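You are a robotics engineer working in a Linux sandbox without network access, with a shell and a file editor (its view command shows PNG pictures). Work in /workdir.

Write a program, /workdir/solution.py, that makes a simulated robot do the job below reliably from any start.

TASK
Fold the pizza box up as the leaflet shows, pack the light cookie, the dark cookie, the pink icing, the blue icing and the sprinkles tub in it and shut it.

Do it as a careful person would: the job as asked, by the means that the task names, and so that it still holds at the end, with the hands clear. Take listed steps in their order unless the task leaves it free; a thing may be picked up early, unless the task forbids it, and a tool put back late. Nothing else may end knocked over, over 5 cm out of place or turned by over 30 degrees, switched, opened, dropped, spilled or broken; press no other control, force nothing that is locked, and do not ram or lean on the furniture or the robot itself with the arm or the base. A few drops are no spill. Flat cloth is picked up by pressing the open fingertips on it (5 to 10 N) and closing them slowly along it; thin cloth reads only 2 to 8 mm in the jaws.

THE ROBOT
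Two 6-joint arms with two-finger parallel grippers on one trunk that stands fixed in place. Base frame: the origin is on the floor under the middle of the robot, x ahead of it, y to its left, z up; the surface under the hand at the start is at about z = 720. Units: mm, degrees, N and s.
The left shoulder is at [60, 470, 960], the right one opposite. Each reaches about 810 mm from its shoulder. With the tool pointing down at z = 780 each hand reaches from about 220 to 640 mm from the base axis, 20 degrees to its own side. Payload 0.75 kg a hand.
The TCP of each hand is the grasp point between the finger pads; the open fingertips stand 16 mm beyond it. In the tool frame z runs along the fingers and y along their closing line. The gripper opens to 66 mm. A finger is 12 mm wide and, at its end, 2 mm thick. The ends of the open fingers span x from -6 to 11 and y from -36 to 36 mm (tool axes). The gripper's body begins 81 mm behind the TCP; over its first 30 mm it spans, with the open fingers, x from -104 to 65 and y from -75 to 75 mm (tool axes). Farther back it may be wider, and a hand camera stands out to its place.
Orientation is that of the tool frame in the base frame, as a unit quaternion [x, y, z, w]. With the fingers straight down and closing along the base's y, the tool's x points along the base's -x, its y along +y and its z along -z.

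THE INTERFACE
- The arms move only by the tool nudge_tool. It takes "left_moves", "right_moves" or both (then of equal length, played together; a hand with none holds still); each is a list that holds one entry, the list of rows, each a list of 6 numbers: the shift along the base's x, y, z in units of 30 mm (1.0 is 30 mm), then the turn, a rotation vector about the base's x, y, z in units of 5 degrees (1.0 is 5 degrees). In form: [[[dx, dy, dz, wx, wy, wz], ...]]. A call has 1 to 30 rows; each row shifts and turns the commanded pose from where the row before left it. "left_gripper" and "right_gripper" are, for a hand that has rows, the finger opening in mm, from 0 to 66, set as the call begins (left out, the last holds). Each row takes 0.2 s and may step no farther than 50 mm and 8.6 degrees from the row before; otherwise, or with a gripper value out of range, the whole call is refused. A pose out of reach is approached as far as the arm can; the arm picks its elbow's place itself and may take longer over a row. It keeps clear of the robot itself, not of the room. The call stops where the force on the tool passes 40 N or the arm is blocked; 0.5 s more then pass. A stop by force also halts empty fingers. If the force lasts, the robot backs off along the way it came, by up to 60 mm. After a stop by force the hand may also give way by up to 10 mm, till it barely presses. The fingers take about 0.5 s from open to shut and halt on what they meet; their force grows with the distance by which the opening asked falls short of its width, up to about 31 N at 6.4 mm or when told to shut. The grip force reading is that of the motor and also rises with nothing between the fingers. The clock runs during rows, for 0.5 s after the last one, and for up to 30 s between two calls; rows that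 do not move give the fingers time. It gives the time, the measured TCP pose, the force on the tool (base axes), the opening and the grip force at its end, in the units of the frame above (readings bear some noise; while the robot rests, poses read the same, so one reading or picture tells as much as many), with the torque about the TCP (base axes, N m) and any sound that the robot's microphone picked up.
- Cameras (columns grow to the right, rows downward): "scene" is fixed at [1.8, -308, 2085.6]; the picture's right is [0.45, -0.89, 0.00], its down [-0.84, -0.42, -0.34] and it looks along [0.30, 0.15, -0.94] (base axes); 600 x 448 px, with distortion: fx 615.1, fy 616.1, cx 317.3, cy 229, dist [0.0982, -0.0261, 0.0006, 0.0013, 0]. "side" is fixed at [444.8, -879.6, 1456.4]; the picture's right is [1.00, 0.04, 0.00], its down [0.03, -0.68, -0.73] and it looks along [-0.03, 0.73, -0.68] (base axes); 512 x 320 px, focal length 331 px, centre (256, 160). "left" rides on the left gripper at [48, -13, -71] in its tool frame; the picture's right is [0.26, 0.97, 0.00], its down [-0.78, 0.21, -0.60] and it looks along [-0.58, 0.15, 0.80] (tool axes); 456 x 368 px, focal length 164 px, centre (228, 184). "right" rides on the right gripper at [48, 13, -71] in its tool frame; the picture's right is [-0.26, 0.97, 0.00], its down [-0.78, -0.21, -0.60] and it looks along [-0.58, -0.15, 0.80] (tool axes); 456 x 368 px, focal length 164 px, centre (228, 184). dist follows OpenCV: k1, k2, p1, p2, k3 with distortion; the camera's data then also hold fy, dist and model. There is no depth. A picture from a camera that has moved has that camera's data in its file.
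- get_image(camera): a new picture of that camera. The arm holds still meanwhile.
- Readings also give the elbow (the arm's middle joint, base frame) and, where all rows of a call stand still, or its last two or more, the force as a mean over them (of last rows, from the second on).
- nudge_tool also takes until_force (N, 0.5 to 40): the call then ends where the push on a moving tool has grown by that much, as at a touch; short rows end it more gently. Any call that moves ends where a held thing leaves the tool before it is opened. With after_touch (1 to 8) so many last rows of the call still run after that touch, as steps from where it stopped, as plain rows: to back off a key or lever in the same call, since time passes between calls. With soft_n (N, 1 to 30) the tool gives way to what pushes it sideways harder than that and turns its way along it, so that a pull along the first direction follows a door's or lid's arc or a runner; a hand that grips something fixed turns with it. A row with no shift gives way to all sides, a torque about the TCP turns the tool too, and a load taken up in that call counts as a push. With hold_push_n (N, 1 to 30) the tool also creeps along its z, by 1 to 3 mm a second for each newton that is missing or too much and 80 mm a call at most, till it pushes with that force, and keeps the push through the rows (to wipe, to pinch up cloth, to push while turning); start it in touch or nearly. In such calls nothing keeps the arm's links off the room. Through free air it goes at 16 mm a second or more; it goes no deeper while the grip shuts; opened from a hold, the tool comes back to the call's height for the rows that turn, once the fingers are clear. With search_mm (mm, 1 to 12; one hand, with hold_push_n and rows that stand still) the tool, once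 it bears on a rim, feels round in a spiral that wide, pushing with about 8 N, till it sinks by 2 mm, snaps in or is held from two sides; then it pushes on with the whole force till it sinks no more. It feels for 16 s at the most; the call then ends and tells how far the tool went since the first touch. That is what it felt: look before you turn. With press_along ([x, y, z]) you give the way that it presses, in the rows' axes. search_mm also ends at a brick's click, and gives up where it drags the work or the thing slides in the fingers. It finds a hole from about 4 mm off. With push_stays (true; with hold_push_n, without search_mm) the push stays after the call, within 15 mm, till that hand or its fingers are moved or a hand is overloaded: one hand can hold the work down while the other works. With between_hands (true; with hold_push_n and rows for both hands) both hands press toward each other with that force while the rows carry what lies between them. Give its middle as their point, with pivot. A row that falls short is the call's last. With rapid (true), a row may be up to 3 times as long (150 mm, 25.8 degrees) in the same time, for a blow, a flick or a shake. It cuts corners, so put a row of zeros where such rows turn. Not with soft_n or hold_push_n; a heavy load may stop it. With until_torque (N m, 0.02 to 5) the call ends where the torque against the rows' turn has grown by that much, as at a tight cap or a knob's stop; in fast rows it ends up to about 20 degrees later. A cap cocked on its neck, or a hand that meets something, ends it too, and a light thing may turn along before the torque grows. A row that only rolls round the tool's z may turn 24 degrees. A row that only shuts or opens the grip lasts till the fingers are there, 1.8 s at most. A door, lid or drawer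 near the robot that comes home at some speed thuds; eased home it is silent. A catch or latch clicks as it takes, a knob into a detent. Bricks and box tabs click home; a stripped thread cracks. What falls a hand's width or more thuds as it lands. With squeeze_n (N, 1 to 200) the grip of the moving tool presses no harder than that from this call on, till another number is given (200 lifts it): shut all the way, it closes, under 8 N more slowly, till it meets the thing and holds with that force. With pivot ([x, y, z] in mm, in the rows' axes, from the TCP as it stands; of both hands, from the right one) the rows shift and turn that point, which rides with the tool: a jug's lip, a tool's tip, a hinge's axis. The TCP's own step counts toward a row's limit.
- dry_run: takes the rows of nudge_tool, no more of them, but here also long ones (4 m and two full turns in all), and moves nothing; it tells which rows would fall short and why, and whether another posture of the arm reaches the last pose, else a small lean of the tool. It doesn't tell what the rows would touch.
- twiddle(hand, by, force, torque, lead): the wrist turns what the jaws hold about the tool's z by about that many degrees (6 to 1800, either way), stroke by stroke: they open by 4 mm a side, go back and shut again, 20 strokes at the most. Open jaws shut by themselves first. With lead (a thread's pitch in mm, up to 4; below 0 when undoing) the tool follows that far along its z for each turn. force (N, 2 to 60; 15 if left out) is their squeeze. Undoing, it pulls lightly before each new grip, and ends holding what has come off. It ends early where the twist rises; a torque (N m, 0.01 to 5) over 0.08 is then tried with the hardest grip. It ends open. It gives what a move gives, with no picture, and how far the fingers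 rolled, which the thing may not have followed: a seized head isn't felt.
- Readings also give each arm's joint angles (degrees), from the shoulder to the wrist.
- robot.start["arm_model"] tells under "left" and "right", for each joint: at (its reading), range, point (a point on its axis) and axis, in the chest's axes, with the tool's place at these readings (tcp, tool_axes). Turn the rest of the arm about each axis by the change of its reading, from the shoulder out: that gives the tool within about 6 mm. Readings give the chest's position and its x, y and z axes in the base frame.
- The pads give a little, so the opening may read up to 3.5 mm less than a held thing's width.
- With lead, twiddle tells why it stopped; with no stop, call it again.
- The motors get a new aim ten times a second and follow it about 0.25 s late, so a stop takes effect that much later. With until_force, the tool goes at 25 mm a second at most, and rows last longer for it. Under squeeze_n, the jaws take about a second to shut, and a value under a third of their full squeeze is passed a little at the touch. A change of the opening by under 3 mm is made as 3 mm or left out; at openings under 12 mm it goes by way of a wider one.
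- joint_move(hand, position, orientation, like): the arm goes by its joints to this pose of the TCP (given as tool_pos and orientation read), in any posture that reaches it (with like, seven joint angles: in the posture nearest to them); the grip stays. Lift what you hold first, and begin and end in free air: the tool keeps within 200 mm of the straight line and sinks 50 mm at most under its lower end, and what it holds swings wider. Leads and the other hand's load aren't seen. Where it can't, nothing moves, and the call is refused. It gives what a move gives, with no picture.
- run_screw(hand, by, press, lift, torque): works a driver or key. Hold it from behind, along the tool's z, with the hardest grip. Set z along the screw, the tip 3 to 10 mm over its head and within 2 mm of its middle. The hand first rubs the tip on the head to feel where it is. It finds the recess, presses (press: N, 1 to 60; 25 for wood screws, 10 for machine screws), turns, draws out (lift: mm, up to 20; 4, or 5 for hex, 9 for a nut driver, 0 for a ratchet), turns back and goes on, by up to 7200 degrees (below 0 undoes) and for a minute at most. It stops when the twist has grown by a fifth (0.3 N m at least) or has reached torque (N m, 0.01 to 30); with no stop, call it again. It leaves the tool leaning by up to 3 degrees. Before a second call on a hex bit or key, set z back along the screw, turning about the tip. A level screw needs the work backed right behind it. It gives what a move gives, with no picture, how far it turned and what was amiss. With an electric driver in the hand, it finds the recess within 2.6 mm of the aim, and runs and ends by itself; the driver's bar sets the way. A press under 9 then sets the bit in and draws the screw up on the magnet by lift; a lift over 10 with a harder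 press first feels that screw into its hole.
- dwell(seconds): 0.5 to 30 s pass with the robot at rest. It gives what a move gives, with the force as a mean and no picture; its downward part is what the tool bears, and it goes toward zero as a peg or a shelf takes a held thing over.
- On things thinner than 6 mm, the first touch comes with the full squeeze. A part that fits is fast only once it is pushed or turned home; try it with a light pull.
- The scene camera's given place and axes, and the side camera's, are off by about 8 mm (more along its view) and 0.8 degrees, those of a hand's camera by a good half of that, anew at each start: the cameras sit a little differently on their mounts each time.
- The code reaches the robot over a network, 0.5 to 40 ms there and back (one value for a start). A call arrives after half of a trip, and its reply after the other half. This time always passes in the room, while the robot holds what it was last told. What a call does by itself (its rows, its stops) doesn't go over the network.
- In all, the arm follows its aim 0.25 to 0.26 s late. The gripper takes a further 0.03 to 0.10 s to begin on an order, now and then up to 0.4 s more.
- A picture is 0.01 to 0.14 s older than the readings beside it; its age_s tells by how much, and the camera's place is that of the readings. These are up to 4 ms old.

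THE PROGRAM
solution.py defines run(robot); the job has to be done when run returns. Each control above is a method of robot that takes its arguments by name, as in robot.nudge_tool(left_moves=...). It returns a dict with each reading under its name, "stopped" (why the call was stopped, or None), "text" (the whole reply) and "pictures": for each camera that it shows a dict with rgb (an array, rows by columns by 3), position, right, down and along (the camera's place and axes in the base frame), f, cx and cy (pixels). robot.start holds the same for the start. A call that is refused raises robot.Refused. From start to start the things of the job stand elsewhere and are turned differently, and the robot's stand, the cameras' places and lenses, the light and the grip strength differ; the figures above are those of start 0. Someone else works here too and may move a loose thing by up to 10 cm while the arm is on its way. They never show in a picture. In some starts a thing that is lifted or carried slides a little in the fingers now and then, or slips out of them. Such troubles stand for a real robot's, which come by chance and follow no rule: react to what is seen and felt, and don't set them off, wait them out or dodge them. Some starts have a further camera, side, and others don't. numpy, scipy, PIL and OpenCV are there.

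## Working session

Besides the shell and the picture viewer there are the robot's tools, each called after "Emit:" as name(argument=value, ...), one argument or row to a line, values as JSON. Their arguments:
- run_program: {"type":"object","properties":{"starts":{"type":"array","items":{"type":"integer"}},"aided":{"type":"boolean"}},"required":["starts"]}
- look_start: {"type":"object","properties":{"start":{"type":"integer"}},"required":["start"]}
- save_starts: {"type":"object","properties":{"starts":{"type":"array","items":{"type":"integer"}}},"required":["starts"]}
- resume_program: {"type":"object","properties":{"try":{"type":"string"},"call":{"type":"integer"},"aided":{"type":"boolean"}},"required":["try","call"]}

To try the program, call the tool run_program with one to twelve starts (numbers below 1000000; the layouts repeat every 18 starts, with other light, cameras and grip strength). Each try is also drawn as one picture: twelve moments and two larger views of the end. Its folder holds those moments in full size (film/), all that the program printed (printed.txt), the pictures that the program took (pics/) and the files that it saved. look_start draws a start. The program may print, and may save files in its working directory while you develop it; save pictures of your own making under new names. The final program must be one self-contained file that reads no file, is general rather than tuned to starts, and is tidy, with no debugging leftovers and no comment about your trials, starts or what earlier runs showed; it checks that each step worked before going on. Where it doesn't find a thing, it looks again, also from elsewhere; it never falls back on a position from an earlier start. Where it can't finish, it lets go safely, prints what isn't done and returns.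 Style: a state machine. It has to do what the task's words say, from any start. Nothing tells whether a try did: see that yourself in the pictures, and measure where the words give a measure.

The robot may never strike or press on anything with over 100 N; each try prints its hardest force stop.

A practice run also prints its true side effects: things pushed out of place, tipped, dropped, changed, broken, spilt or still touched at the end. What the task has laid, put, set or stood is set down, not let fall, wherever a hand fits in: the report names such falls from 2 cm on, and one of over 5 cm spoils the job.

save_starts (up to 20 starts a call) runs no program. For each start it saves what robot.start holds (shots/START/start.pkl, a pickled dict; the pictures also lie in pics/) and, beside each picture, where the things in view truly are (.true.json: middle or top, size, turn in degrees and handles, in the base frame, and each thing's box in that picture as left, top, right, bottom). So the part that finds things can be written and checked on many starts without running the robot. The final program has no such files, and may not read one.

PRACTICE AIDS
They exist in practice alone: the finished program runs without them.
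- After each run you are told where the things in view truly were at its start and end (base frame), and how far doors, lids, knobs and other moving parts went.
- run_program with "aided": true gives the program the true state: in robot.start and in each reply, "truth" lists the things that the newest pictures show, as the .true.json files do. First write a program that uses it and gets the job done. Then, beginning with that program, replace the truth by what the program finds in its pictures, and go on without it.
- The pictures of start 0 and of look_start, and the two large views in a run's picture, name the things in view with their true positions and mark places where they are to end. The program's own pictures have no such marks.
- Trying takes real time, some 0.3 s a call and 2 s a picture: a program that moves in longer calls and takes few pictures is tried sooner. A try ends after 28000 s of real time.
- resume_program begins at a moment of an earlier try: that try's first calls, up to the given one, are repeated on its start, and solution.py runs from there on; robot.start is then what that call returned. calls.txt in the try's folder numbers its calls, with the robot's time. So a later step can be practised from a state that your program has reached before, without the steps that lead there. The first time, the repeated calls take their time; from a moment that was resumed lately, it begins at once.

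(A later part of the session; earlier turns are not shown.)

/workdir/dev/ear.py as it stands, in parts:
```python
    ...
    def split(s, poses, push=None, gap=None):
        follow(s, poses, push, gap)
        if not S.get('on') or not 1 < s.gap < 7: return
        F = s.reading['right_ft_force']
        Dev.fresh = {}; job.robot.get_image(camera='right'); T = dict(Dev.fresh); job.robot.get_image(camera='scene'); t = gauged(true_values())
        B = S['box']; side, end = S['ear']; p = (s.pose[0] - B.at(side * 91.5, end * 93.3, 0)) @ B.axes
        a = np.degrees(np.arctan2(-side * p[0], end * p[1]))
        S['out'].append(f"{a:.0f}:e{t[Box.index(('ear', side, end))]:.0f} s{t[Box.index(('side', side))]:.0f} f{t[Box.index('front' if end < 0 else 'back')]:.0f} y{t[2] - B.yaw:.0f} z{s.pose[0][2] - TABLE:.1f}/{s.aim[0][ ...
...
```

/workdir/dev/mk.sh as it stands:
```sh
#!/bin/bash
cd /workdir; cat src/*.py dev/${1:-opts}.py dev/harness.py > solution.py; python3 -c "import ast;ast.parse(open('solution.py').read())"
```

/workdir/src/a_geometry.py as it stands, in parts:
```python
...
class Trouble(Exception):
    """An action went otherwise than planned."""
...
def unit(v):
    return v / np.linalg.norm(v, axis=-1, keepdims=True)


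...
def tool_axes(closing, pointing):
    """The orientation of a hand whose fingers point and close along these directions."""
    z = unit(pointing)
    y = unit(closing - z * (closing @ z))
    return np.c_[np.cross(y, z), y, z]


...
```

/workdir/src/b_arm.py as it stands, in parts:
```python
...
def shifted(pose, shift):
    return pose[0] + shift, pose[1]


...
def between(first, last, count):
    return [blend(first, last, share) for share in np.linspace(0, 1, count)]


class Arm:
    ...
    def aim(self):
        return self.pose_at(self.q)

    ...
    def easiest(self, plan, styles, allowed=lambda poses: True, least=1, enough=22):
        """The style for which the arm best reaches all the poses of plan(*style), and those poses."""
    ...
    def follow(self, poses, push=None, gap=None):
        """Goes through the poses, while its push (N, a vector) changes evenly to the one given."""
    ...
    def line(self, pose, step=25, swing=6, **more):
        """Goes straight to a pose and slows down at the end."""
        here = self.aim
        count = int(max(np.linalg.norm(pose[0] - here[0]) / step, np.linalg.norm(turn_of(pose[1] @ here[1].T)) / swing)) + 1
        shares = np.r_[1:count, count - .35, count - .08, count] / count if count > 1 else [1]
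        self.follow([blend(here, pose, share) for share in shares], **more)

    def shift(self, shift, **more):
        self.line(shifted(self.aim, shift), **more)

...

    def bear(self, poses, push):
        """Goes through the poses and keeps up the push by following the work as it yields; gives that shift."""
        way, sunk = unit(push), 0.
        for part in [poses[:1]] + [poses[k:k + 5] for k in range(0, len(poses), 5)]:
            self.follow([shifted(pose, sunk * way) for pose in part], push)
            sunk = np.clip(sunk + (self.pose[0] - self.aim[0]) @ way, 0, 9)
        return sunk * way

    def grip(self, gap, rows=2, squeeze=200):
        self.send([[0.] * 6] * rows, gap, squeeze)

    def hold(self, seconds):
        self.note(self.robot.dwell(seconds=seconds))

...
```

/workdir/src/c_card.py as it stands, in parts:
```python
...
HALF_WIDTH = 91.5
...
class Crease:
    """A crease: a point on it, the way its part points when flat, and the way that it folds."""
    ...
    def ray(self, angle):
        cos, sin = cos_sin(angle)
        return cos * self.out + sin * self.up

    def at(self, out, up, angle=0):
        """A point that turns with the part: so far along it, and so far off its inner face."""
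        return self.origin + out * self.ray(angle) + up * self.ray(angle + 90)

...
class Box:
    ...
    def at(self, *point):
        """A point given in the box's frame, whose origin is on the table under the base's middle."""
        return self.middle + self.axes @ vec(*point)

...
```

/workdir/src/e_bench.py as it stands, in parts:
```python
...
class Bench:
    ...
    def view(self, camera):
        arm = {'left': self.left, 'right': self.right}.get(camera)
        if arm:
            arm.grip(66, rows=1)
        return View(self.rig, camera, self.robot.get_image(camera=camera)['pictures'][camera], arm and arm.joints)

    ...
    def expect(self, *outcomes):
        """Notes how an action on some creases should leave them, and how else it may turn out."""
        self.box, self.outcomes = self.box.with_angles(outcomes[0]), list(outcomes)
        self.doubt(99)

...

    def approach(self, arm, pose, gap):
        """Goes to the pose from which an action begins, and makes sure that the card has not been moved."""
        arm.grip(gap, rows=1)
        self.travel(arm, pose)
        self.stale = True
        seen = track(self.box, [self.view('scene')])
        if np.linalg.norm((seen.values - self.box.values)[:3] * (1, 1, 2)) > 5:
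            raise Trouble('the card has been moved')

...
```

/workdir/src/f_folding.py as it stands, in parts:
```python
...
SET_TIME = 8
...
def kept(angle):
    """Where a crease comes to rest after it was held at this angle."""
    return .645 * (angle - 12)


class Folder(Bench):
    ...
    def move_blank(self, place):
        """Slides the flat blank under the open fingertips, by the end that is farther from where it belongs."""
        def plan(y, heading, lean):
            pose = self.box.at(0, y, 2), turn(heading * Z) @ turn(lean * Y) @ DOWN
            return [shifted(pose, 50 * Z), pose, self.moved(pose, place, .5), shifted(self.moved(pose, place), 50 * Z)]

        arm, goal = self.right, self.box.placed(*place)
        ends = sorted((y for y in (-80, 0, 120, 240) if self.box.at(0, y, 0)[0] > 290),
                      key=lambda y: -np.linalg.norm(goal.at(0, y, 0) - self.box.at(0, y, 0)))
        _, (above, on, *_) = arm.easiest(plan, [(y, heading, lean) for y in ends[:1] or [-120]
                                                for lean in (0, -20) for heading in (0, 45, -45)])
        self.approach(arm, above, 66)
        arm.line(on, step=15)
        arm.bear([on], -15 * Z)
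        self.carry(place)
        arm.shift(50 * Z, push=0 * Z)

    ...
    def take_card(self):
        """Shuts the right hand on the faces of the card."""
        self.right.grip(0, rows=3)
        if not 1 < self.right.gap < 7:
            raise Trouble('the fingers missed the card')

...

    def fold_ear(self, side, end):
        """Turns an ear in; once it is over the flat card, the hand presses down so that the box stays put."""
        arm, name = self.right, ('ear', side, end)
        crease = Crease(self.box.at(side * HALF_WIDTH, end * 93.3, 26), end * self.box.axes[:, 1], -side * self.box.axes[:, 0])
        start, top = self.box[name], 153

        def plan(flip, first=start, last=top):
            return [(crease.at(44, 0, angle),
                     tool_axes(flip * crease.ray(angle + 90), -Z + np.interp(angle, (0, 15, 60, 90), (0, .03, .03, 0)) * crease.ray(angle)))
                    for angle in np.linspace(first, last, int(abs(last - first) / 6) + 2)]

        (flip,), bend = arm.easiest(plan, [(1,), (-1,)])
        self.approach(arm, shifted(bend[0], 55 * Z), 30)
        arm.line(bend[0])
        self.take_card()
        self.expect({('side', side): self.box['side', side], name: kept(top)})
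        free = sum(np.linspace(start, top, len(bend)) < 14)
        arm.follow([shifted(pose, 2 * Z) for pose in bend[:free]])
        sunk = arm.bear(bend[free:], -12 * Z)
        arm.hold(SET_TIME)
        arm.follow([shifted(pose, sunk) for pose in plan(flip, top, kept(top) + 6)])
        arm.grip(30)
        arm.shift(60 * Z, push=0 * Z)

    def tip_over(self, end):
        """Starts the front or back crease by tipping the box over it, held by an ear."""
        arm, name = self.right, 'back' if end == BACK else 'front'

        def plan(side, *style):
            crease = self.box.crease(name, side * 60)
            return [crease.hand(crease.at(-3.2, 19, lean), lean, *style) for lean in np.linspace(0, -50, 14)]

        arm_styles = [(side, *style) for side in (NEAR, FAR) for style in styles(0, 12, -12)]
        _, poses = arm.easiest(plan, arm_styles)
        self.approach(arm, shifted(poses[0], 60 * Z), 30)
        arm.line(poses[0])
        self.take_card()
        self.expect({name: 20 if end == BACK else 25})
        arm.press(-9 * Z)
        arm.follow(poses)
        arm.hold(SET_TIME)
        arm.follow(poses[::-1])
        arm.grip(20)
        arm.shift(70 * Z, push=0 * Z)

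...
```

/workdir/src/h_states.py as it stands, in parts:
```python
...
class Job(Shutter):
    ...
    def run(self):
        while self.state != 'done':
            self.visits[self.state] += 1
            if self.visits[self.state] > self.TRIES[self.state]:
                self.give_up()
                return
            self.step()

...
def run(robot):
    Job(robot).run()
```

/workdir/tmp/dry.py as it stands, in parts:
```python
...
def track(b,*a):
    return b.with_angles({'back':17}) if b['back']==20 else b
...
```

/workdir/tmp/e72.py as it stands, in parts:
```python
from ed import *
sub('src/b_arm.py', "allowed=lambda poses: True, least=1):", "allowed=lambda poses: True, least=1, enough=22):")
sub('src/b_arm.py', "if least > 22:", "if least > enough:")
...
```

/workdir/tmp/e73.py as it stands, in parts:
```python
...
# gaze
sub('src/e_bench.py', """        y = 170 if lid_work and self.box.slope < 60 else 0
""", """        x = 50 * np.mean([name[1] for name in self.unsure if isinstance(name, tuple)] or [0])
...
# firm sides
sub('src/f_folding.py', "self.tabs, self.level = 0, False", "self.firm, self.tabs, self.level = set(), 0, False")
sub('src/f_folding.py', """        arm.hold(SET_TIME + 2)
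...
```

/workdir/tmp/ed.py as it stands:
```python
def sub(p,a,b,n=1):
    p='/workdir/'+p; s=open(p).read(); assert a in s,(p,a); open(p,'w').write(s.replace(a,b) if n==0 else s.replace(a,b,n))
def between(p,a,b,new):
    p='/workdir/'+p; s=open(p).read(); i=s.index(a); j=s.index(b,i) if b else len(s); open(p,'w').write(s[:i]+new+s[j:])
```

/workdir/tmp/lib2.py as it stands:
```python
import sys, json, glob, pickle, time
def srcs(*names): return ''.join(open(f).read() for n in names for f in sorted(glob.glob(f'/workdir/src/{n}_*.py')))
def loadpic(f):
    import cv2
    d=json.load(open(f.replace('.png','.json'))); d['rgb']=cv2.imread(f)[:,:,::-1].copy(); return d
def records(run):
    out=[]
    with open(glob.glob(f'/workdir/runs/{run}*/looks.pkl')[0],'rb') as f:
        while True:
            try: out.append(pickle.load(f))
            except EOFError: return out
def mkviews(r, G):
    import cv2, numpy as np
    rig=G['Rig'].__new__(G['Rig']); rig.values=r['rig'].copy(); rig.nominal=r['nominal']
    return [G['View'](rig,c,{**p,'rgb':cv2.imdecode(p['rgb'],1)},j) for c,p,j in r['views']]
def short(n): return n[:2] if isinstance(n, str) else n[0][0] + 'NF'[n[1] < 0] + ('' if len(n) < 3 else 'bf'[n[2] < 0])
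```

```bash
cd /workdir && cat src/g_packing.py src/h_states.py
```

```text
# ---------------------------------------------------------------------------------------- packing

GRIP_HEIGHT = 5         # of the fingertips over the floor on which a thing stands


class Packer(Folder):
    """Finds the five things and sets them in the box, with whichever hand reaches."""

    def __init__(self, robot):
        super().__init__(robot)
        self.places, self.taken_at, self.fallen = {}, {}, set()

    def in_box(self, point, inset):
        return abs((point - self.box.middle) @ self.box.axes)[:2].max() < 80 - inset

    def in_tray(self, point):
        """How far inside the tray's rim a point is."""
        return cv2.pointPolygonTest(self.tray, tuple(point[:2]), True)

    def on_floor(self, point):
        """The point of the box's floor, the tray or the table that is under this one."""
        return vec(*point[:2], TABLE + (BOX_FLOOR if self.in_box(point, -10) else TRAY_FLOOR * (self.in_tray(point) > 0)))

    def find_things(self):
        """Finds the things in a view of the scene; for what that doesn't show, the hands' cameras look too."""
        view = self.view('scene')
        self.tray = find_tray(view)
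        self.places = {thing: find_thing(view, thing, *WORKTOP) for thing in THINGS}
        for arm, target in ((self.left, vec(*self.tray.mean(0), TABLE)), (self.right, self.box.middle),
                            (self.left, vec(300, 100, TABLE)), (self.right, vec(330, -330, TABLE))):
            missing = [thing for thing in THINGS if self.places[thing] is None]
            if not missing:
                break
            with suppress(Unreachable):
                self.travel(arm, arm.easiest(
                    lambda heading, lean: [gazing(target, turn(heading * Z) @ turn(lean * Y) @ DOWN, 300)],
                    grid((0, 40, -40), (0, -20)))[1][0])
                view = self.view(arm.hand)
                self.places.update({thing: find_thing(view, thing, *WORKTOP) for thing in missing})
                self.park(arm)
        for thing, place in self.places.items():
            if place is None:
                raise Trouble(f'the {thing.name} is not to be seen')
            self.places[thing] = self.on_floor(place)

    def gap_around(self, thing, point):
        """How much room the thing would have at this point from the other things."""
        return min(np.linalg.norm((point - place)[:2]) - other.radius - thing.radius
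                   for other, place in self.places.items() if other != thing)

    def packed(self, thing):
        return self.in_box(self.places[thing], thing.radius - 2) and self.gap_around(thing, self.places[thing]) > -8

    def slot(self, thing):
        """The thing's own place in the box; if another thing lies there, the roomiest place."""
        own = self.box.at(*thing.slot, BOX_FLOOR)
        others = [self.box.at(*xy, BOX_FLOOR) for xy in grid(*[np.linspace(-1, 1, 21) * (72 - thing.radius)] * 2)]
        return own if self.gap_around(thing, own) > 4 else max(others, key=lambda place: self.gap_around(thing, place))

    def free_spots(self, thing):
        """Free places on the tray and the table, those first that lie best for both hands."""
        card = self.box.points()[:, :2]
        spots = [self.on_floor(vec(*xy, 0)) for xy in grid(np.arange(325, 521, 15), np.arange(-130, 131, 15))]
        spots = [spot for spot in spots if abs(self.in_tray(spot)) > thing.radius + 16 and self.gap_around(thing, spot) > 20
                 and np.linalg.norm(card - spot[:2], axis=1).min() > thing.radius + 25 and not self.in_box(spot, -20)]
        return sorted(spots, key=lambda spot: max(np.linalg.norm(spot - shoulder) for shoulder in SHOULDER.values()))

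    def stance(self, arm, thing, point, tilt, headings, gap):
        """The best heading for a hand that comes down round the thing at this point, so tilted and so far open."""
        def plan(heading):
            return [(point + z * Z, turn(heading * Z) @ turn(tilt * Y) @ DOWN) for z in (0, 65)]

        def clear(poses):
            tip, R = poses[0]
            fingers = tip + np.outer(FLIPS, R[:, 1]) * (gap / 2 + 2)
            return (self.body_room(poses[0]) > -10
                    and min(self.gap_around(thing, finger) for finger in fingers) + thing.radius > 8
                    and np.linalg.norm(fingers[:, None, :2] - card[:, :2], axis=2).min() > 5)

        card = self.box.points()
        (heading,), poses = arm.easiest(plan, grid(headings), clear, 0)
        return heading, poses

    def route(self, arm, thing, start, goal):
        """The hand's orientations for taking a thing and for setting it down; it tilts only as far as its reach asks."""
        best, least = None, 0
        for tilt in (0, -14, 14, -26, 26, -35):
            with suppress(Unreachable):
                heading, taking = self.stance(arm, thing, start, tilt, np.arange(0, 360, 15), 66)
                _, setting = self.stance(arm, thing, goal, tilt, heading + np.arange(-90, 91, 15), 2 * thing.radius + 9)
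                ease = min(map(arm.margin, taking + setting + between(taking[1], setting[1], 8)))
                if ease > least:
                    best, least = (taking[0][1], setting[0][1]), ease + 2 if ease < 9 else np.inf
        if best is None:
            raise Unreachable(f'the {arm.hand} hand cannot move the {thing.name}')
        return best

    def pack(self, thing):
        """Sets a thing in the box; where neither hand reaches both, one hand first brings it within the other's reach."""
        start, slot = self.places[thing], self.slot(thing)
        self.fallen.discard(thing)
        for arm in (self.left, self.right):
            with suppress(Unreachable):
                return self.transfer(arm, thing, slot, *self.route(arm, thing, start, slot))
        for spot in self.free_spots(thing)[:18:3]:
            with suppress(Unreachable):
                self.route(self.right, thing, spot, slot)
                return self.transfer(self.left, thing, spot, *self.route(self.left, thing, start, spot))
        raise Unreachable(f'neither hand can bring the {thing.name} to the box')

    def take_thing(self, arm, thing, R):
        """Centres the open hand over a thing by its camera, feels for the floor and grips it gently."""
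        place = self.places[thing]
        self.approach(arm, (place + 55 * Z, R), 66)
        for _ in range(4):
            arm.settle()
            seen = find_thing(self.view(arm.hand), thing, place[:2], (50, 50), place[2] - TABLE)
            if seen is None or np.linalg.norm(seen - place) > 20:
                raise Trouble(f'the {thing.name} has been moved')
            place, off = seen, np.linalg.norm((seen - arm.pose[0])[:2])
            arm.line((place + (thing.height + 12) * Z, R))
            if off < 2 and arm.pose[0][2] < place[2] + 45:
                break
        arm.settle()
        arm.line((place + 8 * Z, R), step=10)
        arm.line((place - 3 * Z, R), step=4)
        floor = arm.pose[0][2] - place[2]
        if floor > 10:
            raise Trouble(f'a finger has met the {thing.name}')
        arm.line((place + (floor + GRIP_HEIGHT) * Z, R))
        arm.grip(0, rows=8, squeeze=thing.squeeze)
        if not -8 < arm.gap - 2 * thing.radius < 4:
            raise Trouble(f'the fingers missed the {thing.name}')
        return floor

    def transfer(self, arm, thing, goal, taking, setting):
        """Carries a thing to a goal, no higher than the other things and the box's walls ask, and sets it down."""
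        floor = self.take_thing(arm, thing, taking)
        start = self.taken_at[arm] = arm.aim
        end, card = goal + (floor + GRIP_HEIGHT) * Z, self.box.points()
        way = []
        for point, R in between(start, (end, setting), int(np.linalg.norm(end - start[0]) / 18) + 8):
            beside = np.maximum(np.linalg.norm((card - point)[:, :2], axis=1) - thing.radius - 14, 0)
            way.append((point + max(32, (card[:, 2] - TABLE + 8 - beside).max()) * Z, R))
        try:
            arm.line(way[0], step=12)
            arm.follow(way)
            arm.settle()
            arm.line((end - 2 * Z, setting), step=10)
        except Slipped:
            del self.taken_at[arm]
            self.fallen.add(thing)
            raise
        arm.grip(2 * thing.radius + 9, rows=3)
        del self.taken_at[arm]
        arm.line((goal + 75 * Z, setting), step=15)
        self.park(arm)

    def put_back(self, arm):
        """Sets what the hand still holds down where it was taken."""
        if arm in self.taken_at:
            pose = self.taken_at.pop(arm)
            arm.line((vec(*arm.aim[0][:2], TABLE + 70), arm.aim[1]))
            arm.line(shifted(pose, 60 * Z))
            arm.line(pose, step=12)


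# ---------------------------------------------------------------------------------------- shutting

TUCK = (-124, 100), (-110, 94), (-97, 86), (-88, 81), (-81, 78)    # y and z of the fingertips that turn the flap in
SHUT, AJAR = {'back': 87, 'lid': 89, 'flap': 90}, {'back': 30, 'lid': 38, 'flap': 60}


class Shutter(Packer):
    """The right hand swings the lid over from behind; the left holds the box and then tucks the flap in."""

    def __init__(self, robot):
        super().__init__(robot)
        self.pressed = False

    def things_show(self):
        view = self.view('scene')
        return sum(find_thing(view, thing, self.box.middle[:2], (90, 90), BOX_FLOOR) is not None for thing in THINGS) > 1

    def on_lid(self, back, lid, out, off=0):
        """A point of the lid's outer face with its two creases at these angles."""
        return self.box.with_angles({'back': back}).crease('lid').at(out, -HALF_THICKNESS - off, lid)

    def from_behind(self, pitch, roll=0):
        """The orientation of a hand that points to the box's front and so steeply down."""
        return tool_axes(-self.box.axes[:, 0], -self.box.crease('back').ray(pitch)) @ turn(roll * Z)

    def from_front(self, y, z, pitch, heading, flip):
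        """The pose of shut fingers that point into the box over its front wall."""
        pointing = self.box.axes @ turn(heading * Z) @ vec(0, *cos_sin(-pitch))
        return self.box.at(0, y, z), tool_axes(flip * self.box.axes[:, 1], pointing)

    def lid_swing(self):
        """The poses in which the fingers get behind the lid and push it two thirds shut."""
        def pose(back, lid, out, off=0):
            pitch = np.interp(back + lid, (90, 180), (40, 75))
            R = self.from_behind(pitch)
            return self.on_lid(back, lid, out, off) - np.interp(back + lid - pitch, (80, 100), (5.5, -5.5)) * R[:, 0], R

        back, lid = self.box['back'], min(self.box['lid'], 56)
        return ([pose(back, lid, 225 - 2 * lid, 25 + max(lid, 0)), pose(back, lid, 160 - lid, 25)]
                + [pose(back + k * (90 - back), lid, 160 - lid, max(18 - 36 * k, 0)) for k in np.linspace(0, 1, 15)]
                + [pose(90, angle, 160 - angle) for angle in np.linspace(lid, 58, 16)])

    def lid_hold(self, roll):
        """The poses in which the fingers slide to the lid's hinge and spread there."""
        def pose(share, gap=0):
            lid, out, pitch = vec(58, 102, 63) + share * vec(2, -34, 7)
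            return (self.on_lid(90, lid, out) - (gap / 2 + 5.5 - 4.5 * share) * self.from_behind(pitch)[:, 0],
                    self.from_behind(pitch, share * roll))

        return [pose(share) for share in np.linspace(0, 1, 16)], {gap: pose(1, gap) for gap in (15, 30, 45, 60)}

    def shut_lid(self):
        left, right = self.left, self.right

        def flat(lid, roll):
            return self.on_lid(89, lid + 1, 37), self.from_behind(lid, roll)

        def left_plan(*style):
            return [self.from_front(y, z, *style) for y, z in ((-92, 95), (-92, 50), (-140, 100), *TUCK, (-84, 68))]

        _, (above, pin, clear, *tuck, low) = left.easiest(left_plan, grid((48, 54), (12, 25), FLIPS))
        outside, *swing = self.lid_swing()
        (roll,), _ = right.easiest(lambda roll: [outside, *swing, flat(61, roll), flat(90, roll)], [(90,), (-90,)])
        slide_back, spread = self.lid_hold(roll)
        self.approach(left, above, 0)
        left.line(pin, step=15)
        left.press(-10 * Z)
        self.approach(right, outside, 30)
        self.expect(SHUT, AJAR)
        self.pressed = False
        right.line(swing[0])
        right.follow(swing[1:])
        right.grip(0)
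        right.follow(slide_back, push=-2 * Z)
        for gap, pose in spread.items():
            right.line(pose, gap=gap)
        right.line(flat(61, roll), swing=3)
        right.press(-12 * Z)
        left.shift(3 * Z, push=0 * Z)
        left.line(shifted(drawn_back(left.aim, 15), -15 * self.box.axes[:, 1]))
        left.line(clear)
        left.line(tuck[0])
        right.line(flat(70, roll), swing=3)
        left.follow(tuck[1:])
        right.line(flat(75, roll), swing=3)
        left.line(low, step=6)
        right.line(flat(80, roll), swing=3)
        left.line(shifted(drawn_back(left.aim, 50), -20 * self.box.axes[:, 1]), push=0 * Z)
        right.line(flat(90, roll), swing=2)
        right.hold(SET_TIME)
        right.shift(70 * Z, push=0 * Z)
        self.park(left)

    def press_lid(self):
        """Presses the lid's front edge down flush."""
        arm = self.right

        def plan(heading, lean):
            return [(self.box.at(0, -68, z), turn(heading * Z) @ turn(lean * Y) @ DOWN) for z in (105, 50)]

        _, (above, on) = arm.easiest(plan, grid((0, 45), (0, -15, -30)))
        self.approach(arm, above, 0)
        self.expect({'back': 88, 'lid': 93})
        arm.line(on, step=8)
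        arm.press(-10 * Z)
        arm.hold(SET_TIME)
        arm.line(above, push=0 * Z)
        self.pressed = True

# ---------------------------------------------------------------------------------------- the state machine
# Where the right arm best reaches each piece of work: the box's x, y and yaw.

FOR_SIDES, FOR_FRONT = vec(405, -325, 162), vec(412, -385, 187)
FOR_WING, FOR_FLAP = {FAR: vec(365, -222, 167), NEAR: vec(405, -205, 190)}, vec(402, -205, 187)
FOR_PACKING, FOR_HANDOVER, FOR_LID = vec(365, -30, 183), vec(390, -260, 183), vec(370, -150, 183)
ASIDE = vec((0, 0, 0), (15, -15, 6), (-15, -15, -6), (-15, 15, 6), (15, 15, -6))


class Job(Shutter):
    """Each state looks at its part of the job. It acts on it and comes again, or hands on to the next state."""
    TRIES = {'survey': 4, 'sides': 36, 'ears': 32, 'front_wall': 24, 'back_wall': 12, 'wings': 20, 'flap': 12,
             'packing': 50, 'lid': 20}

    def __init__(self, robot):
        super().__init__(robot)
        self.state, self.visits, self.goes, self.misses = 'survey', Counter(), Counter(), Counter()

    def run(self):
        while self.state != 'done':
            self.visits[self.state] += 1
            if self.visits[self.state] > self.TRIES[self.state]:
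                self.give_up()
                return
            self.step()

    def step(self):
        try:
            if self.stale:
                self.look()
            self.state = getattr(self, self.state)() or self.state
        except (Trouble, self.robot.Refused) as trouble:
            print(f'{self.state}: {trouble}')
            self.visits[self.state] += 2
            self.troubles += 1
            if self.state != 'survey':
                self.doubt()
            self.let_go()

    def let_go(self):
        """Frees both hands after trouble."""
        for arm in (self.right, self.left):
            for move in (lambda: self.put_back(arm), lambda: arm.grip(min(arm.gap + 22 * (arm.gap > .8), 66), rows=3),
                         lambda: arm.line(drawn_back(arm.aim, 50), push=0 * Z), lambda: self.park(arm)):
                try:
                    if np.linalg.norm(arm.aim[0] - PARKED[arm.hand][0]) > 40:
                        move()
                except (Trouble, self.robot.Refused):
                    arm.resume()

    def give_up(self):
        self.let_go()
        states = list(self.TRIES)
        print('Not done:', ', '.join(states[states.index(self.state):]))

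    def clear_of_tray(self, place):
        return place - Y * max(0, self.box.placed(*place).points()[:, 1].max() + 10 - self.tray[:, 1].min())

    def work(self, place, action, *args):
        """Does an action if the card is in reach and about at this place; else slides it there, or a little aside."""
        task, off = (action, *args), self.clear_of_tray(place) - self.box.values[:3]
        if np.hypot(*off[:2]) < 40 and abs(off[2]) < 12:
            try:
                action(*args)
                self.goes[task] += 1
                return
            except Unreachable:
                place = place + ASIDE[self.misses[task] % len(ASIDE)]
                self.misses[task] += 1
        self.move_card(self.clear_of_tray(place))

    def survey(self):
        """Finds the blank and calibrates both arms and the cameras on it."""
        self.rig.values[:] = 0
        for arm in (self.left, self.right):
            arm.jump(PARKED[arm.hand])
        views = [self.view('scene')]
        self.box = find_blank(views[0])
        for arm, count in ((self.right, 13), (self.left, 9)):
            for pose in self.stations(arm, count):
                self.travel(arm, pose)
                views.append(self.view(arm.hand))
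            self.park(arm)
        if abs(find_blank(self.view('scene')).values - self.box.values).max() > 2:
            raise Trouble('the blank has been moved')
        self.box, good = calibrate(self.box, views)
        if len(good) < .75 * len(views):
            raise Trouble('the views of the blank disagree')
        self.tray = find_tray(views[0])
        self.feel_fingers()
        return 'sides'

    def tries(self, *task):
        return self.goes[task] + self.misses[task] // 2

    def sides(self):
        for side in (NEAR, FAR):
            angle = self.box['side', side]
            if angle < HALF_UP:
                return self.work(FOR_SIDES, self.lift_side, side)
            if side not in self.firm or angle < (85, 84, 83, 81, 78)[min(self.tries(self.stand_side, side), 4)]:
                return self.work(FOR_SIDES, self.stand_side, side)
        return 'ears'

    def ears(self):
        for ear in EARS:
            if self.box[ear] < (83 if self.tries(self.fold_ear, *ear[1:]) < 3 else 70):
                return self.work(FOR_FRONT, self.fold_ear, *ear[1:])
        return 'front_wall'

    def front_wall(self):
        front, fold = self.box['front'], self.box['ridge'] + self.box['inner']
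        if self.tabs > 1 or (front > 80 and fold > 150):
            if self.tabs < 2 and self.tries(self.seat_tabs) < 3:
                self.work(FOR_FRONT, self.seat_tabs)
            elif not self.level:
                self.work(FOR_FRONT, self.level_ridge)
            else:
                return 'back_wall'
        elif fold > 45:
            self.tabs = 0
            self.work(FOR_FRONT, self.lock_front)
        elif front > 40:
            self.work(FOR_FRONT, self.roll_front)
        elif front > 15:
            self.work(FOR_FRONT, self.raise_front)
        else:
            self.work(FOR_FRONT, self.tip_over, FRONT)

    def back_wall(self):
        if self.box.slope > 12:
            return 'wings'
        self.work(FOR_FRONT, self.tip_over, BACK)

    def wings(self):
        low = [side for side in (FAR, NEAR) if self.box['wing', side] < 76]
        if not low:
            return 'flap'
        self.work(FOR_WING[low[0]], self.fold_wing, low[0])

    def flap(self):
        if self.box['flap'] > 50:
            return 'packing'
        self.work(FOR_FLAP, self.fold_flap)

    def packing(self):
        self.find_things()
        loose = [thing for thing in THINGS if thing in self.fallen or not self.packed(thing)]
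        if not loose:
            return 'lid'
        self.work(FOR_PACKING if self.tray[:, 1].min() > 32 else FOR_HANDOVER, self.pack, loose[0])

    def lid(self):
        if self.box['back'] < 78 or self.box['lid'] < 78:
            if self.box['flap'] < 56 and self.tries(self.fold_flap) < self.tries(self.shut_lid) + 2:
                self.work(FOR_FLAP, self.fold_flap)
            else:
                self.work(FOR_LID, self.shut_lid)
        elif self.things_show():
            self.expect(AJAR)
        elif not self.pressed:
            self.press_lid()
        else:
            return 'done'


def run(robot):
    Job(robot).run()
```

```bash
cd /workdir/tmp && cat > e77.py <<'EOF'
from ed import *
between('src/f_folding.py', '    def fold_ear(self, side, end):', '    def tip_over(self, end):', '''    def fold_ear(self, side, end):
        """Turns an ear in. The hand lifts that end of the box a little, so that the far end bears on the table and stays put."""
        arm, name = self.right, ('ear', side, end)
        crease = Crease(self.box.at(side * HALF_WIDTH, end * 93.3, 26), end * self.box.axes[:, 1], -side * self.box.axes[:, 0])
        start, top = self.box[name] if self.box[name] > 15 else min(self.box[name], -8), 153

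        def pose(angle, flip, raised=1):
            lean = (np.interp(angle, (0, 15, 60), (0, .03, .05)) * crease.ray(angle)
                    + np.interp(angle, (15, 45), (0, .08)) * crease.out)
            return (crease.at(44, 0, angle) + raised * (2 if angle < 14 else 5) * Z,
                    tool_axes(flip * crease.ray(angle + 90), raised * lean - Z))

        def sweep(first, last, flip):
            return [pose(angle, flip) for angle in np.linspace(first, last, int(abs(last - first) / 6) + 2)]

        (flip,), (grip, *bend) = arm.easiest(lambda flip: [pose(start, flip, 0)] + sweep(start, top, flip), [(1,), (-1,)])
        self.approach(arm, shifted(grip, 55 * Z), 30)
        arm.line(grip)
        self.take_card()
        self.expect({('side', side): self.box['side', side], name: kept(top)}, {name: 40})
        for k in range(0, len(bend), 7):
            arm.follow(bend[k:k + 7])
            if abs(self.strayed()[2]) > 16:
                raise Trouble('the box turns with its ear')
        arm.hold(SET_TIME)
        arm.follow(sweep(top, kept(top) + 6, flip))
        arm.grip(30)
        arm.shift(60 * Z)

''')
sub('src/e_bench.py', '''    def approach(self, arm, pose, gap):''', '''    def strayed(self):
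        """How far the scene shows the card from where it is taken to be, in x, y and yaw."""
        return (track(self.box, [self.view('scene')]).values - self.box.values)[:3]

    def approach(self, arm, pose, gap):''')
sub('src/e_bench.py', '''        seen = track(self.box, [self.view('scene')])
        if np.linalg.norm((seen.values - self.box.values)[:3] * (1, 1, 2)) > 5:''', '''        if np.linalg.norm(self.strayed() * (1, 1, 2)) > 5:''')
between('src/b_arm.py', '    def bear(self, poses, push):', '    def grip(self, gap', '''    def bear(self, push):
        """Keeps up a push by following the work as it yields."""
        way, pose, sunk = unit(push), self.aim, 0.
        for _ in range(2):
            self.follow([shifted(pose, sunk * way)], push)
            sunk = np.clip(sunk + (self.pose[0] - self.aim[0]) @ way, 0, 9)

''')
sub('src/f_folding.py', "arm.bear([on], -15 * Z)", "arm.bear(-15 * Z)")
EOF
python3 e77.py && cd .. && grep -n "bear" src/*.py dev/harness.py tmp/dry.py; cat tmp/dry.py | head -80
```

```text
src/b_arm.py:216:    def bear(self, push):
src/d_vision.py:213:    """The share of the card's visible edges that the views bear out."""
src/f_folding.py:53:        arm.bear(-15 * Z)
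src/f_folding.py:159:        """Turns an ear in. The hand lifts that end of the box a little, so that the far end bears on the table and stays put."""
"""Kinematic dry run: no physics, the card does what is expected."""
from lib2 import *
exec(''.join(open(f).read() for f in sorted(glob.glob('/workdir/src/*.py'))))
np.set_printoptions(suppress=True,precision=0,linewidth=200)
start=pickle.load(open('/workdir/shots/13/start.pkl','rb'))
class R0: start=start; Refused=KeyError
ST=dict(m=99,low=99,calls=0,x=0); W={}
def track_(s):
    ST['m']=min(ST['m'],s.margin(s.aim)); ST['low']=min(ST['low'],(hull(s.aim)[2:,2]-HULL[2:,3]).min()-TABLE); ST['x']=max(ST['x'],(hull(s.aim)[:,0]+HULL[:,3]).max())
Arm.joints=property(lambda s:s.__dict__.get('q',np.delete(start[s.hand+'_joint angles'],2)*JOINT_SIGN[s.hand]))
Arm.gap=property(lambda s:s.__dict__.get('g',66))
def send(s,rows,gap=None,squeeze=200):
    ST['calls']+=1; s.clicks+=1
    if gap is not None: s.g={4:52.,6:40.}.get(squeeze) or (gap+8 if squeeze==12 and gap else s.g if gap==0 and 20<s.gap<43 and s.gap!=30 and s.gap!=34 and s.gap!=40 else {0:2.}.get(gap,gap))
def jump(s,pose): s.q=s.solve(pose); s.command=links(s.hand,s.feed())[0]; ST['calls']+=1; track_(s)
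_rows=Arm.rows
def rows(s): track_(s); return _rows(s)
Arm.send=send; Arm.jump=jump; Arm.hold=lambda s,t:None; Arm.rows=rows
Bench.view=lambda s,c:None; agreement=lambda *a:1.; support=lambda b,v:-abs(b.values-W['job'].box.values).sum()
Job.things_show=lambda s:False
find_thing=lambda v,t,m,h,floor=4:vec(*W[t.name][:2],TABLE+floor); find_tray=lambda v:W['tray']
_tr=Job.transfer
def tr(s,arm,thing,goal,a,b):
    _tr(s,arm,thing,goal,a,b); W[thing.name]=goal; ST['note']=f"{arm.hand[0].upper()}{'' if s.in_box(goal,0) else goal[:2]} t{np.degrees(np.arccos(-a[2,2])):.0f}"
Job.transfer=tr
def track(b,*a):
    return b.with_angles({'back':17}) if b['back']==20 else b
L=pickle.load(open('/workdir/tmp/layouts.pkl','rb'))
FOLDED={**{e:88 for e in EARS},('side',1):89,('side',-1):89,'front':90,'ridge':82,'inner':97,'back':18,'lid':-2,('wing',1):90,('wing',-1):90,'flap':68}
def dry(st,place=None,state='sides',angles={},loud=True,fault=0):
    T=L[st]; W.update({t.name:np.array(T[t.name]['centre']) for t in THINGS}); b=T['pizza box']
    c=np.mean([W[t.name][:2] for t in THINGS],0); yaw=T['pink icing']['yaw']; u=turn(yaw*Z)[:2,:2]; c=c+u@vec(0,8.7)
    W['tray']=np.array([c+u@vec(85*i,135*j) for i,j in((1,1),(1,-1),(-1,-1),(-1,1))],np.float32)
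    J=W['job']=Job(R0); J.rig.values[:24]=fault; J.tray=W['tray']; J.box=Box.flat(*(place or (*b['centre'][:2],b['yaw']%360))).with_angles(angles); J.state=state
    for a in (J.left,J.right): a.jump(PARKED[a.hand])
    for n in 'move_blank move_box lift_side stand_side fold_ear tip_over raise_front roll_front lock_front level_ridge fold_wing fold_flap pack shut_lid press_lid'.split():
        def g(*a,_f=getattr(J,n),_n=n):
            ST.update(m=99,low=99,x=0,note='')
            try: out=_f(*a)
            except Trouble as e: ST.setdefault('bad',Counter())[_n,type(e).__name__[0],str(a[0])[:16] if a else '']+=1; raise
            if loud: print(f"{_n[:6]}{ST['note'] or [int(x) for x in (a[0][:2] if 'move' in _n else a)]} m{ST['m']:.0f}"+f" z{ST['low']:.0f} x{ST['x']:.0f}"*(loud>1),end='; ')
            return out
        setattr(J,n,g)
    ST['calls']=0; t0=time.time(); print(st,round(W['tray'][:,1].min()),end=' '); J.run(); print('->',J.state,ST['calls'],dict(ST.pop('bad',{})))
if __name__=='__main__':
    if len(sys.argv)==1: dry(15,loud=2)
    elif sys.argv[1]=='pack':
        for st in L: dry(st,(402,-215,187),'packing',FOLDED)
    elif sys.argv[1]=='mc':
        rng=np.random.default_rng(int(sys.argv[2]))
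        for st in list(L)*2: dry(st,loud=False,fault=rng.normal(size=24)*Rig.DOUBT[:24]*.9)
    else:
        for st in L: dry(st,loud=False)
```

```bash
cd /workdir/tmp && python3 - <<'EOF'
from ed import *
sub('src/f_folding.py', "name: kept(top)}, {name: 40})", "name: kept(top)})")
EOF
python3 dry.py 2>&1 | tail -5; timeout 500 python3 dry.py mc 1 2>&1 | tail -40 | cut -c1-160
```

```text
15 -106 lift_s[1] m8 z17 x510; move_b[405, -331] m26 z71 x558; stand_[1] m17 z20 x517; stand_[1] m12 z-0 x555; lift_s[-1] m5 z17 x650; stand_[-1] m17 z25 x619; stand_[-1] m19 z-2 x616; move_b[412, -385] m29 z90 x596; fold_e[1, -1] m15 z94 x478; fold_e[-1, -1] m24 z95 x585; fold_e[1, 1] m15 z94 x499; fold_e[-1, 1] m28 z95 x615; tip_ov[-1] m19 z9 x469; raise_[] m13 z1 x504; roll_f[] m23 z28 x547; lock_f[] m25 z81 x531; level_[] m31 z99 x529; tip_ov[1] m21 z7 x523; move_b[365, -231] m29 z90 x596; fold_w[-1] m10 z17 x553; move_b[405, -227] m21 z90 x588; fold_w[1] m12 z12 x534; move_b[402, -223] m21 z90 x588; fold_f[] m5 z17 x590; packR t14 m11 z55 x529; packR t0 m16 z70 x529; packR t26 m11 z37 x547; packR t14 m16 z55 x529; packR t26 m9 z37 x563; shut_l[] m9 z-8 x549; press_[] m31 z99 x523; -> done 465 {('stand_side', 'U', '1'): 1, ('move_box', 'U', '[ 405. -331.  16'): 1, ('fold_flap', 'U', ''): 1}
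0 70 -> done 472 {('move_box', 'U', '[ 405. -325.  16'): 1}
1 82 -> done 480 {('move_box', 'U', '[ 405. -325.  16'): 1, ('fold_flap', 'U', ''): 1}
2 -35 -> done 472 {('move_box', 'U', '[ 405. -325.  16'): 1}
3 8 -> done 514 {('move_box', 'U', '[ 405. -325.  16'): 1}
4 1 -> done 472 {('move_box', 'U', '[ 405. -325.  16'): 1}
5 -41 -> done 514 {('move_box', 'U', '[ 405. -325.  16'): 1}
6 -58 -> done 502 {('move_box', 'U', '[ 405. -325.  16'): 1}
7 -30 -> done 472 {('move_box', 'U', '[ 405. -325.  16'): 1}
8 71 -> done 472 {('move_box', 'U', '[ 405. -325.  16'): 1}
9 20 -> done 486 {('move_box', 'U', '[ 405. -325.  16'): 1}
10 49 -> done 471 {('move_box', 'U', '[ 405. -325.  16'): 1}
11 -30 -> done 472 {('move_box', 'U', '[ 405. -325.  16'): 1}
12 -2 -> done 514 {('move_box', 'U', '[ 405. -325.  16'): 1}
13 125 -> done 480 {('move_box', 'U', '[ 405. -325.  16'): 1, ('fold_flap', 'U', ''): 1}
14 -57 -> done 472 {('move_box', 'U', '[ 405. -325.  16'): 1}
15 -106 -> done 465 {('stand_side', 'U', '1'): 1, ('move_box', 'U', '[ 405. -331.  16'): 1, ('fold_flap', 'U', ''): 1}
16 12 -> done 472 {('move_box', 'U', '[ 405. -325.  16'): 1}
17 44 -> done 486 {('move_box', 'U', '[ 405. -325.  16'): 1}
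0 70 -> done 472 {('move_box', 'U', '[ 405. -325.  16'): 1}
1 82 -> done 472 {('move_box', 'U', '[ 405. -325.  16'): 1}
2 -35 -> done 471 {('move_box', 'U', '[ 405. -325.  16'): 1}
3 8 -> done 522 {('move_box', 'U', '[ 405. -325.  16'): 1, ('fold_flap', 'U', ''): 1}
4 1 -> done 471 {('move_box', 'U', '[ 405. -325.  16'): 1}
5 -41 -> done 514 {('move_box', 'U', '[ 405. -325.  16'): 1}
6 -58 -> done 502 {('move_box', 'U', '[ 405. -325.  16'): 1}
7 -30 -> done 494 {('move_box', 'U', '[ 405. -325.  16'): 1, ('fold_flap', 'U', ''): 1}
8 71 -> done 480 {('move_box', 'U', '[ 405. -325.  16'): 1, ('fold_flap', 'U', ''): 1}
9 20 -> done 507 {('move_box', 'U', '[ 405. -325.  16'): 1, ('fold_flap', 'U', ''): 1}
10 49 -> done 496 {('move_box', 'U', '[ 405. -325.  16'): 1, ('fold_wing', 'U', '-1'): 3}
11 -30 -> done 472 {('move_box', 'U', '[ 405. -325.  16'): 1}
12 -2 -> done 514 {('move_box', 'U', '[ 405. -325.  16'): 1}
13 125 -> done 480 {('move_box', 'U', '[ 405. -325.  16'): 1, ('fold_flap', 'U', ''): 1}
14 -57 -> done 472 {('move_box', 'U', '[ 405. -325.  16'): 1}
15 -106 -> done 465 {('stand_side', 'U', '1'): 1, ('move_box', 'U', '[ 405. -331.  16'): 1, ('fold_flap', 'U', ''): 1}
16 12 -> done 472 {('move_box', 'U', '[ 405. -325.  16'): 1}
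17 44 -> done 472 {('move_box', 'U', '[ 405. -325.  16'): 1}
```

```bash
cd /workdir && cat dev/harness.py; cat dev/s.sh dev/l.sh; cat tmp/ends.py
```

```text
# ======================================================================== DEV HARNESS
import pickle, glob, time, os, sys
np.set_printoptions(suppress=True, precision=1, linewidth=220)
TNAME = {'front': 'front wall', 'ridge': 'wall top', 'inner': 'inner wall', 'back': 'back wall', 'lid': 'lid', 'flap': 'lid flap'}
for _s, _w in ((NEAR, 'right'), (FAR, 'left')):
    TNAME['side', _s] = _w + ' side'; TNAME['wing', _s] = _w + ' lid wing'
    TNAME['ear', _s, FRONT] = _w + ' front ear'; TNAME['ear', _s, BACK] = _w + ' back ear'
def short(n): return n[:2] if isinstance(n, str) else n[0][0] + 'NF'[n[1] < 0] + ('' if len(n) < 3 else 'bf'[n[2] < 0])
import builtins
def print(*a, file=None, **k):
    if file is not None: return builtins.print(*a, file=file, **k)
    with open('log.txt', 'a') as fh: builtins.print(*a, file=fh, **k)
class Dev:
    truth, fresh, views, gauge, clock, calls, items = {}, {}, [], None, 0., 0, {}
def true_values():
    T = Dev.fresh
    if 'pizza box' not in T: return None
    m = {'right side': (91.5, 0), 'left side': (-91.5, 0), 'front wall': (0, -96.5), 'back wall': (0, 96.5)}
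    pa = [(0, 0)] + [v for k, v in m.items() if 'pizza box ' + k in T]
    pb = [T['pizza box']['centre'][:2]] + [T['pizza box ' + k]['pivot'][:2] for k in m if 'pizza box ' + k in T]
    pa, pb = np.array(pa, float), np.array(pb); H = (pa - pa.mean(0)).T @ (pb - pb.mean(0))
    yaw = np.degrees(np.arctan2(H[0, 1] - H[1, 0], H[0, 0] + H[1, 1])) % 360 if len(pa) > 2 else T['pizza box']['yaw'] % 360
    c = pb.mean(0) - turn(yaw * Z)[:2, :2] @ pa.mean(0)
    return np.r_[c, yaw, [Dev.truth.get('pizza box ' + TNAME[n], {}).get('now', 0.) for n in BLANK.names[1:]]]
def gauged(v):
    if Dev.gauge is None or v is None: return v
    mine, true = Dev.gauge; v = v.copy(); d = mine[2] - true[2]
    v[:2] = mine[:2] + turn(d * Z)[:2, :2] @ (v[:2] - true[:2]); v[2] += d
    return v
def pack_pic(p): return {**p, 'rgb': cv2.imencode('.png', np.ascontiguousarray(p['rgb']))[1]}
def record(job, kind, expected, names, views):
    t = gauged(true_values())
    with open('looks.pkl', 'ab') as f:
        pickle.dump(dict(kind=kind, state=job.state, clock=Dev.clock, calls=Dev.calls, expected=expected, names=names, truth=t, raw=true_values(),
                         seen=list(Dev.fresh), things=dict(Dev.fresh), got=job.box.values.copy(), rig=job.rig.values.copy(), nominal=job.rig.nominal, views=views), f)
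    return t
Dev.verbose = None
def peek(what, hand):
    if what is True: return ''
    cam, *names = what; Dev.fresh = {}; Dev.job.robot.get_image(camera=cam or hand); t = gauged(true_values())
    return ' '.join(f'{short(n)}={Dev.truth["pizza box " + TNAME[n]]["now"]:.0f}' + '?' * ('pizza box ' + TNAME[n] not in Dev.fresh) for n in names) + ('' if t is None else f' d{(t[:3] - Dev.job.box.values[:3]).round().astype(int)} t{Dev.fresh["pizza box"].get("tilt")}')
def say(*a): print(f'{Dev.clock:.0f}s#{Dev.calls}', *a)
def patch(cls, name):
    def deco(g):
        f = getattr(cls, name); setattr(cls, name, lambda s, *a, **k: g(f, s, *a, **k))
    return deco
@patch(Bench, 'view')
def _(f, s, camera):
    v = f(s, camera); Dev.views.append((camera, pack_pic(Dev.picture), v.joints)); return v
@patch(Bench, 'look')
def _(f, s, *a, **k):
    expected, names, Dev.views, Dev.fresh = s.box.values.copy(), list(s.unsure), [], {}
    out = f(s, *a, **k); t = record(s, 'look', expected, names, Dev.views)
    if t is None:
        print('   saw', (s.box.values[:3] - expected[:3]), *[f'{short(n)}={s.box[n]:.0f}' for n in names]); return out
    e = s.box.values - t
    bad = [n for n in BLANK.names[1:] if n in names or abs(e[Box.index(n)]) > 4]
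    print('   moved', (t[:3] - expected[:3]).round().astype(int), 'err', e[:3], *[f'{short(n)}={t[Box.index(n)]:.0f}({e[Box.index(n)]:+.0f})' for n in bad])
    if USE_TRUTH:
        v = s.box.values.copy(); v[3:] = t[3:]
        if abs(e[:2]).max() > 6 or abs(e[2]) > 2: v[:3] = t[:3]
        s.box = Box(v)
    return out
@patch(Bench, 'approach')
def _(f, s, arm, pose, gap):
    expected, Dev.views, Dev.fresh = s.box.values.copy(), [], {}
    try: return f(s, arm, pose, gap)
    finally:
        if EXTRA and not Dev.views: s.view(arm.hand); s.view('scene')
        if Dev.views: record(s, 'approach', expected, [], Dev.views)
@patch(Job, 'survey')
def _(f, s):
    Dev.views, Dev.fresh = [], {}; out = f(s); t = true_values()
    record(s, 'survey', s.box.values.copy(), [], Dev.views)
    if t is not None: Dev.gauge = s.box.values[:3].copy(), t[:3]
    say('survey', s.box.values[:3], None if t is None else s.box.values[:3] - t[:3], 'longer', round(s.right.longer, 1)); return out
for _n in LOUD:
    @patch(Job, _n)
    def _(f, s, *a, _n=_n, **k):
        say(_n, *[x.name if isinstance(x, Thing) else x.hand if isinstance(x, Arm) else x for x in a if isinstance(x, (Thing, Arm)) or np.size(x) < 4]); old = Dev.verbose; Dev.verbose = VERBOSE.get(_n, old)
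        try: return f(s, *a, **k)
        finally: Dev.verbose = old
def true_place(thing):
    t = Dev.truth.get(thing.name)
    if t is None or Dev.gauge is None: return None
    return np.r_[gauged(np.r_[t['centre'][:2], 0.])[:2], t['centre'][2]]
@patch(Job, 'find_things')
def _(f, s):
    Dev.views, Dev.fresh = [], {}
    try: f(s)
    finally: record(s, 'things', s.box.values.copy(), [], Dev.views)
    out = []
    for th in THINGS:
        p = true_place(th); q = s.places[th]
        out.append(th.name[:2] + ('' if not s.packed(th) else str(((q - s.box.middle) @ s.box.axes)[:2].round().astype(int)))
                   + ('' if p is None else f'e{(q - p)[:2].round().astype(int)}' + (f"T{Dev.truth[th.name].get('tilt')}" if Dev.truth[th.name].get('tilt') else '')))
    print('   things', *out)
@patch(Job, 'take_thing')
def _(f, s, arm, thing, R):
    try: floor = f(s, arm, thing, R)
    finally:
        p = true_place(thing)
        print('   took tilt', round(np.degrees(np.arccos(-R[2, 2]))), 'gap', arm.gap, 'off', None if p is None else ((arm.pose[0] - p) @ R)[:2].round(1), 'z', round(arm.pose[0][2] - TABLE, 1))
    return floor
def snapshot(job):
    d = {k: v for k, v in job.__dict__.items() if k not in ('robot', 'left', 'right', 'rig', 'box', 'places', 'taken_at', 'goes', 'misses')}
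    arms = {a.hand: {k: v for k, v in a.__dict__.items() if k not in ('robot', 'fault', 'reading')} for a in (job.left, job.right)}
    return dict(job=d, arms=arms, rig=(job.rig.values, job.rig.nominal), box=job.box.values, dev=(Dev.truth, Dev.gauge, Dev.calls),
                key=(Dev.clock, Dev.last['left_tool_pos'], Dev.last['right_tool_pos']))
def restore(job, r):
    for fn in sorted(glob.glob('/workdir/runs/*/state.pkl'))[::-1]:
        with open(fn, 'rb') as f:
            while True:
                try: S = pickle.load(f)
                except Exception: break
                if not isinstance(S, dict) or 'key' not in S: break
                c, l, rr = S['key']
                if abs(c - r['clock']) < .25 and np.allclose(l, r['left_tool_pos'], atol=1) and np.allclose(rr, r['right_tool_pos'], atol=1):
                    job.__dict__.update(S['job']); job.rig.values[:], job.rig.nominal = S['rig']; job.box = Box(S['box'])
                    job.visits = Counter()
                    for a in (job.left, job.right): a.__dict__.update(S['arms'][a.hand])
                    Dev.truth, Dev.gauge, Dev.calls = S['dev']; print('restored', fn.split('/')[-2], c, job.state); return
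    print('NOT restored'); raise SystemExit
@patch(Job, 'step')
def _(f, s):
    with open('state.pkl', 'ab') as fh: pickle.dump(snapshot(s), fh)
    with open('steps.txt', 'a') as fh: print(Dev.calls, Dev.clock, s.state, file=fh)
    if s.state == STOP_AT:
        if s.stale: s.look()
        s.state = 'done'; return
    f(s)
def run(robot):
    Dev.last, Dev.clock = robot.start, robot.start['clock']
    for n in ('nudge_tool', 'joint_move', 'dwell', 'get_image'):
        def g(_f=getattr(robot, n), _n=n, **k):
            r = _f(**k); Dev.calls += 1; Dev.clock = r.get('clock', Dev.clock)
            if 'left_tool_pos' in r: Dev.last = r
            if _n == 'get_image':
                Dev.picture = r['pictures'][k['camera']]; T = {t['name']: t for t in r.get('truth') or []}; Dev.fresh.update(T); Dev.truth.update(T)
            if Dev.verbose and _n == 'nudge_tool':
                for a in (Dev.job.left, Dev.job.right):
                    if a.hand + '_moves' in k:
                        p = a.pose_at(np.delete(r[a.hand + '_joint angles'], 2) * JOINT_SIGN[a.hand])[0]; B = Dev.job.box
                        say(a.hand[0], ((p - B.middle) @ B.axes).round().astype(int), 'e', ((p - a.aim[0]) @ B.axes).round().astype(int), 'F', (r[a.hand + '_ft_force'] @ B.axes).round().astype(int),
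                            'g', k.get(a.hand + '_gripper', ''), r[a.hand + '_finger_gap'], r[a.hand + '_finger_force'], peek(Dev.verbose, a.hand))
            if r.get('stopped'): say('STOP', str(r['stopped'])[15:90]); print(Dev.calls, r['text'], file=open('stops.txt', 'a'))
            for l in r['text'].split('\n'):
                if l.startswith('heard'): say(l[:70])
            return r
        setattr(robot, n, g)
    job = Dev.job = Job(robot)
    if robot.start['clock'] > .5: restore(job, robot.start)
    t0 = time.process_time()
    try: MAIN(job)
    finally: say('end', job.state, 'cpu', round(time.process_time() - t0))
#!/bin/bash
# compact one-line-per-run summary
cd /workdir; dev/l.sh $1 400 | grep -vE '^#[0-9]+ (move_b|tip_over|level_r|survey)|^$' | sed -E 's/ things.*//; s/ took tilt/ t/; s/ off \[[^]]*\] z [0-9.]+//; s/ \[[0-9. -]*72[03]\]//; s/^#[0-9]+ //; s/transfer //; s/ gap / g/; s/ (cookie|icing|tub)//; s/ ba=[0-9]+\([-+0-9]*\) li=-[0-9]\([-+0-9]*\)//' | tr '\n' ';' | sed 's/== /\n== /g'; echo
#!/bin/bash
# usage: l.sh run [tail]; V=1 keeps the per-call lines
cd /workdir; for D in runs/$1*; do echo "== $D"; ( [ -n "$V" ] && cat $D/log.txt || grep -vE '^[0-9]+s#[0-9]+ [lr] \[' $D/log.txt ) | awk '{ if ($0 ~ /^   /) printf "%s", substr($0,3); else printf "\n%s", $0 } END {print ""}' | sed -E 's/ +/ /g; s/\[ /[/g; s/ \]/]/g; s/moved /m/g; s/ err \[[^]]*\]//g; s/^[0-9]+s//; s/\.[0-9]{5,}//; s/\. / /g; s/\.\]/]/g; s/ \(right hand\): the held thing left.*is now the/ slip/' | cut -c1-190 | uniq | tail -n ${2:-100}; done
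import sys,glob,cv2,numpy as np
ims=[]
for D in sorted(sum([glob.glob('/workdir/runs/%s*'%a) for a in sys.argv[1:]],[])):
    im=cv2.imread(D+'/film.png')[640:960,190:560].copy(); cv2.putText(im,D.split('/')[-1],(4,16),0,.55,(255,255,255),2); ims.append(im)
while len(ims)%4: ims.append(ims[0]*0)
cv2.imwrite('/workdir/tmp/ends.png',np.vstack([np.hstack(ims[k:k+4]) for k in range(0,len(ims),4)]))
```

```bash
cd /workdir && cat > dev/opts.py <<'EOF'


USE_TRUTH, EXTRA, STOP_AT = False, False, None
LOUD = 'move_blank move_box lift_side stand_side fold_ear tip_over raise_front roll_front lock_front seat_tabs level_ridge fold_wing fold_flap transfer shut_lid press_lid'.split()
VERBOSE = {'shut_lid': True, 'transfer': True, 'lift_side': True, 'stand_side': True, 'lock_front': True, 'fold_wing': True, 'fold_ear': True}
def MAIN(job):
    job.run()
EOF
dev/mk.sh
```

```text
(no output)
```

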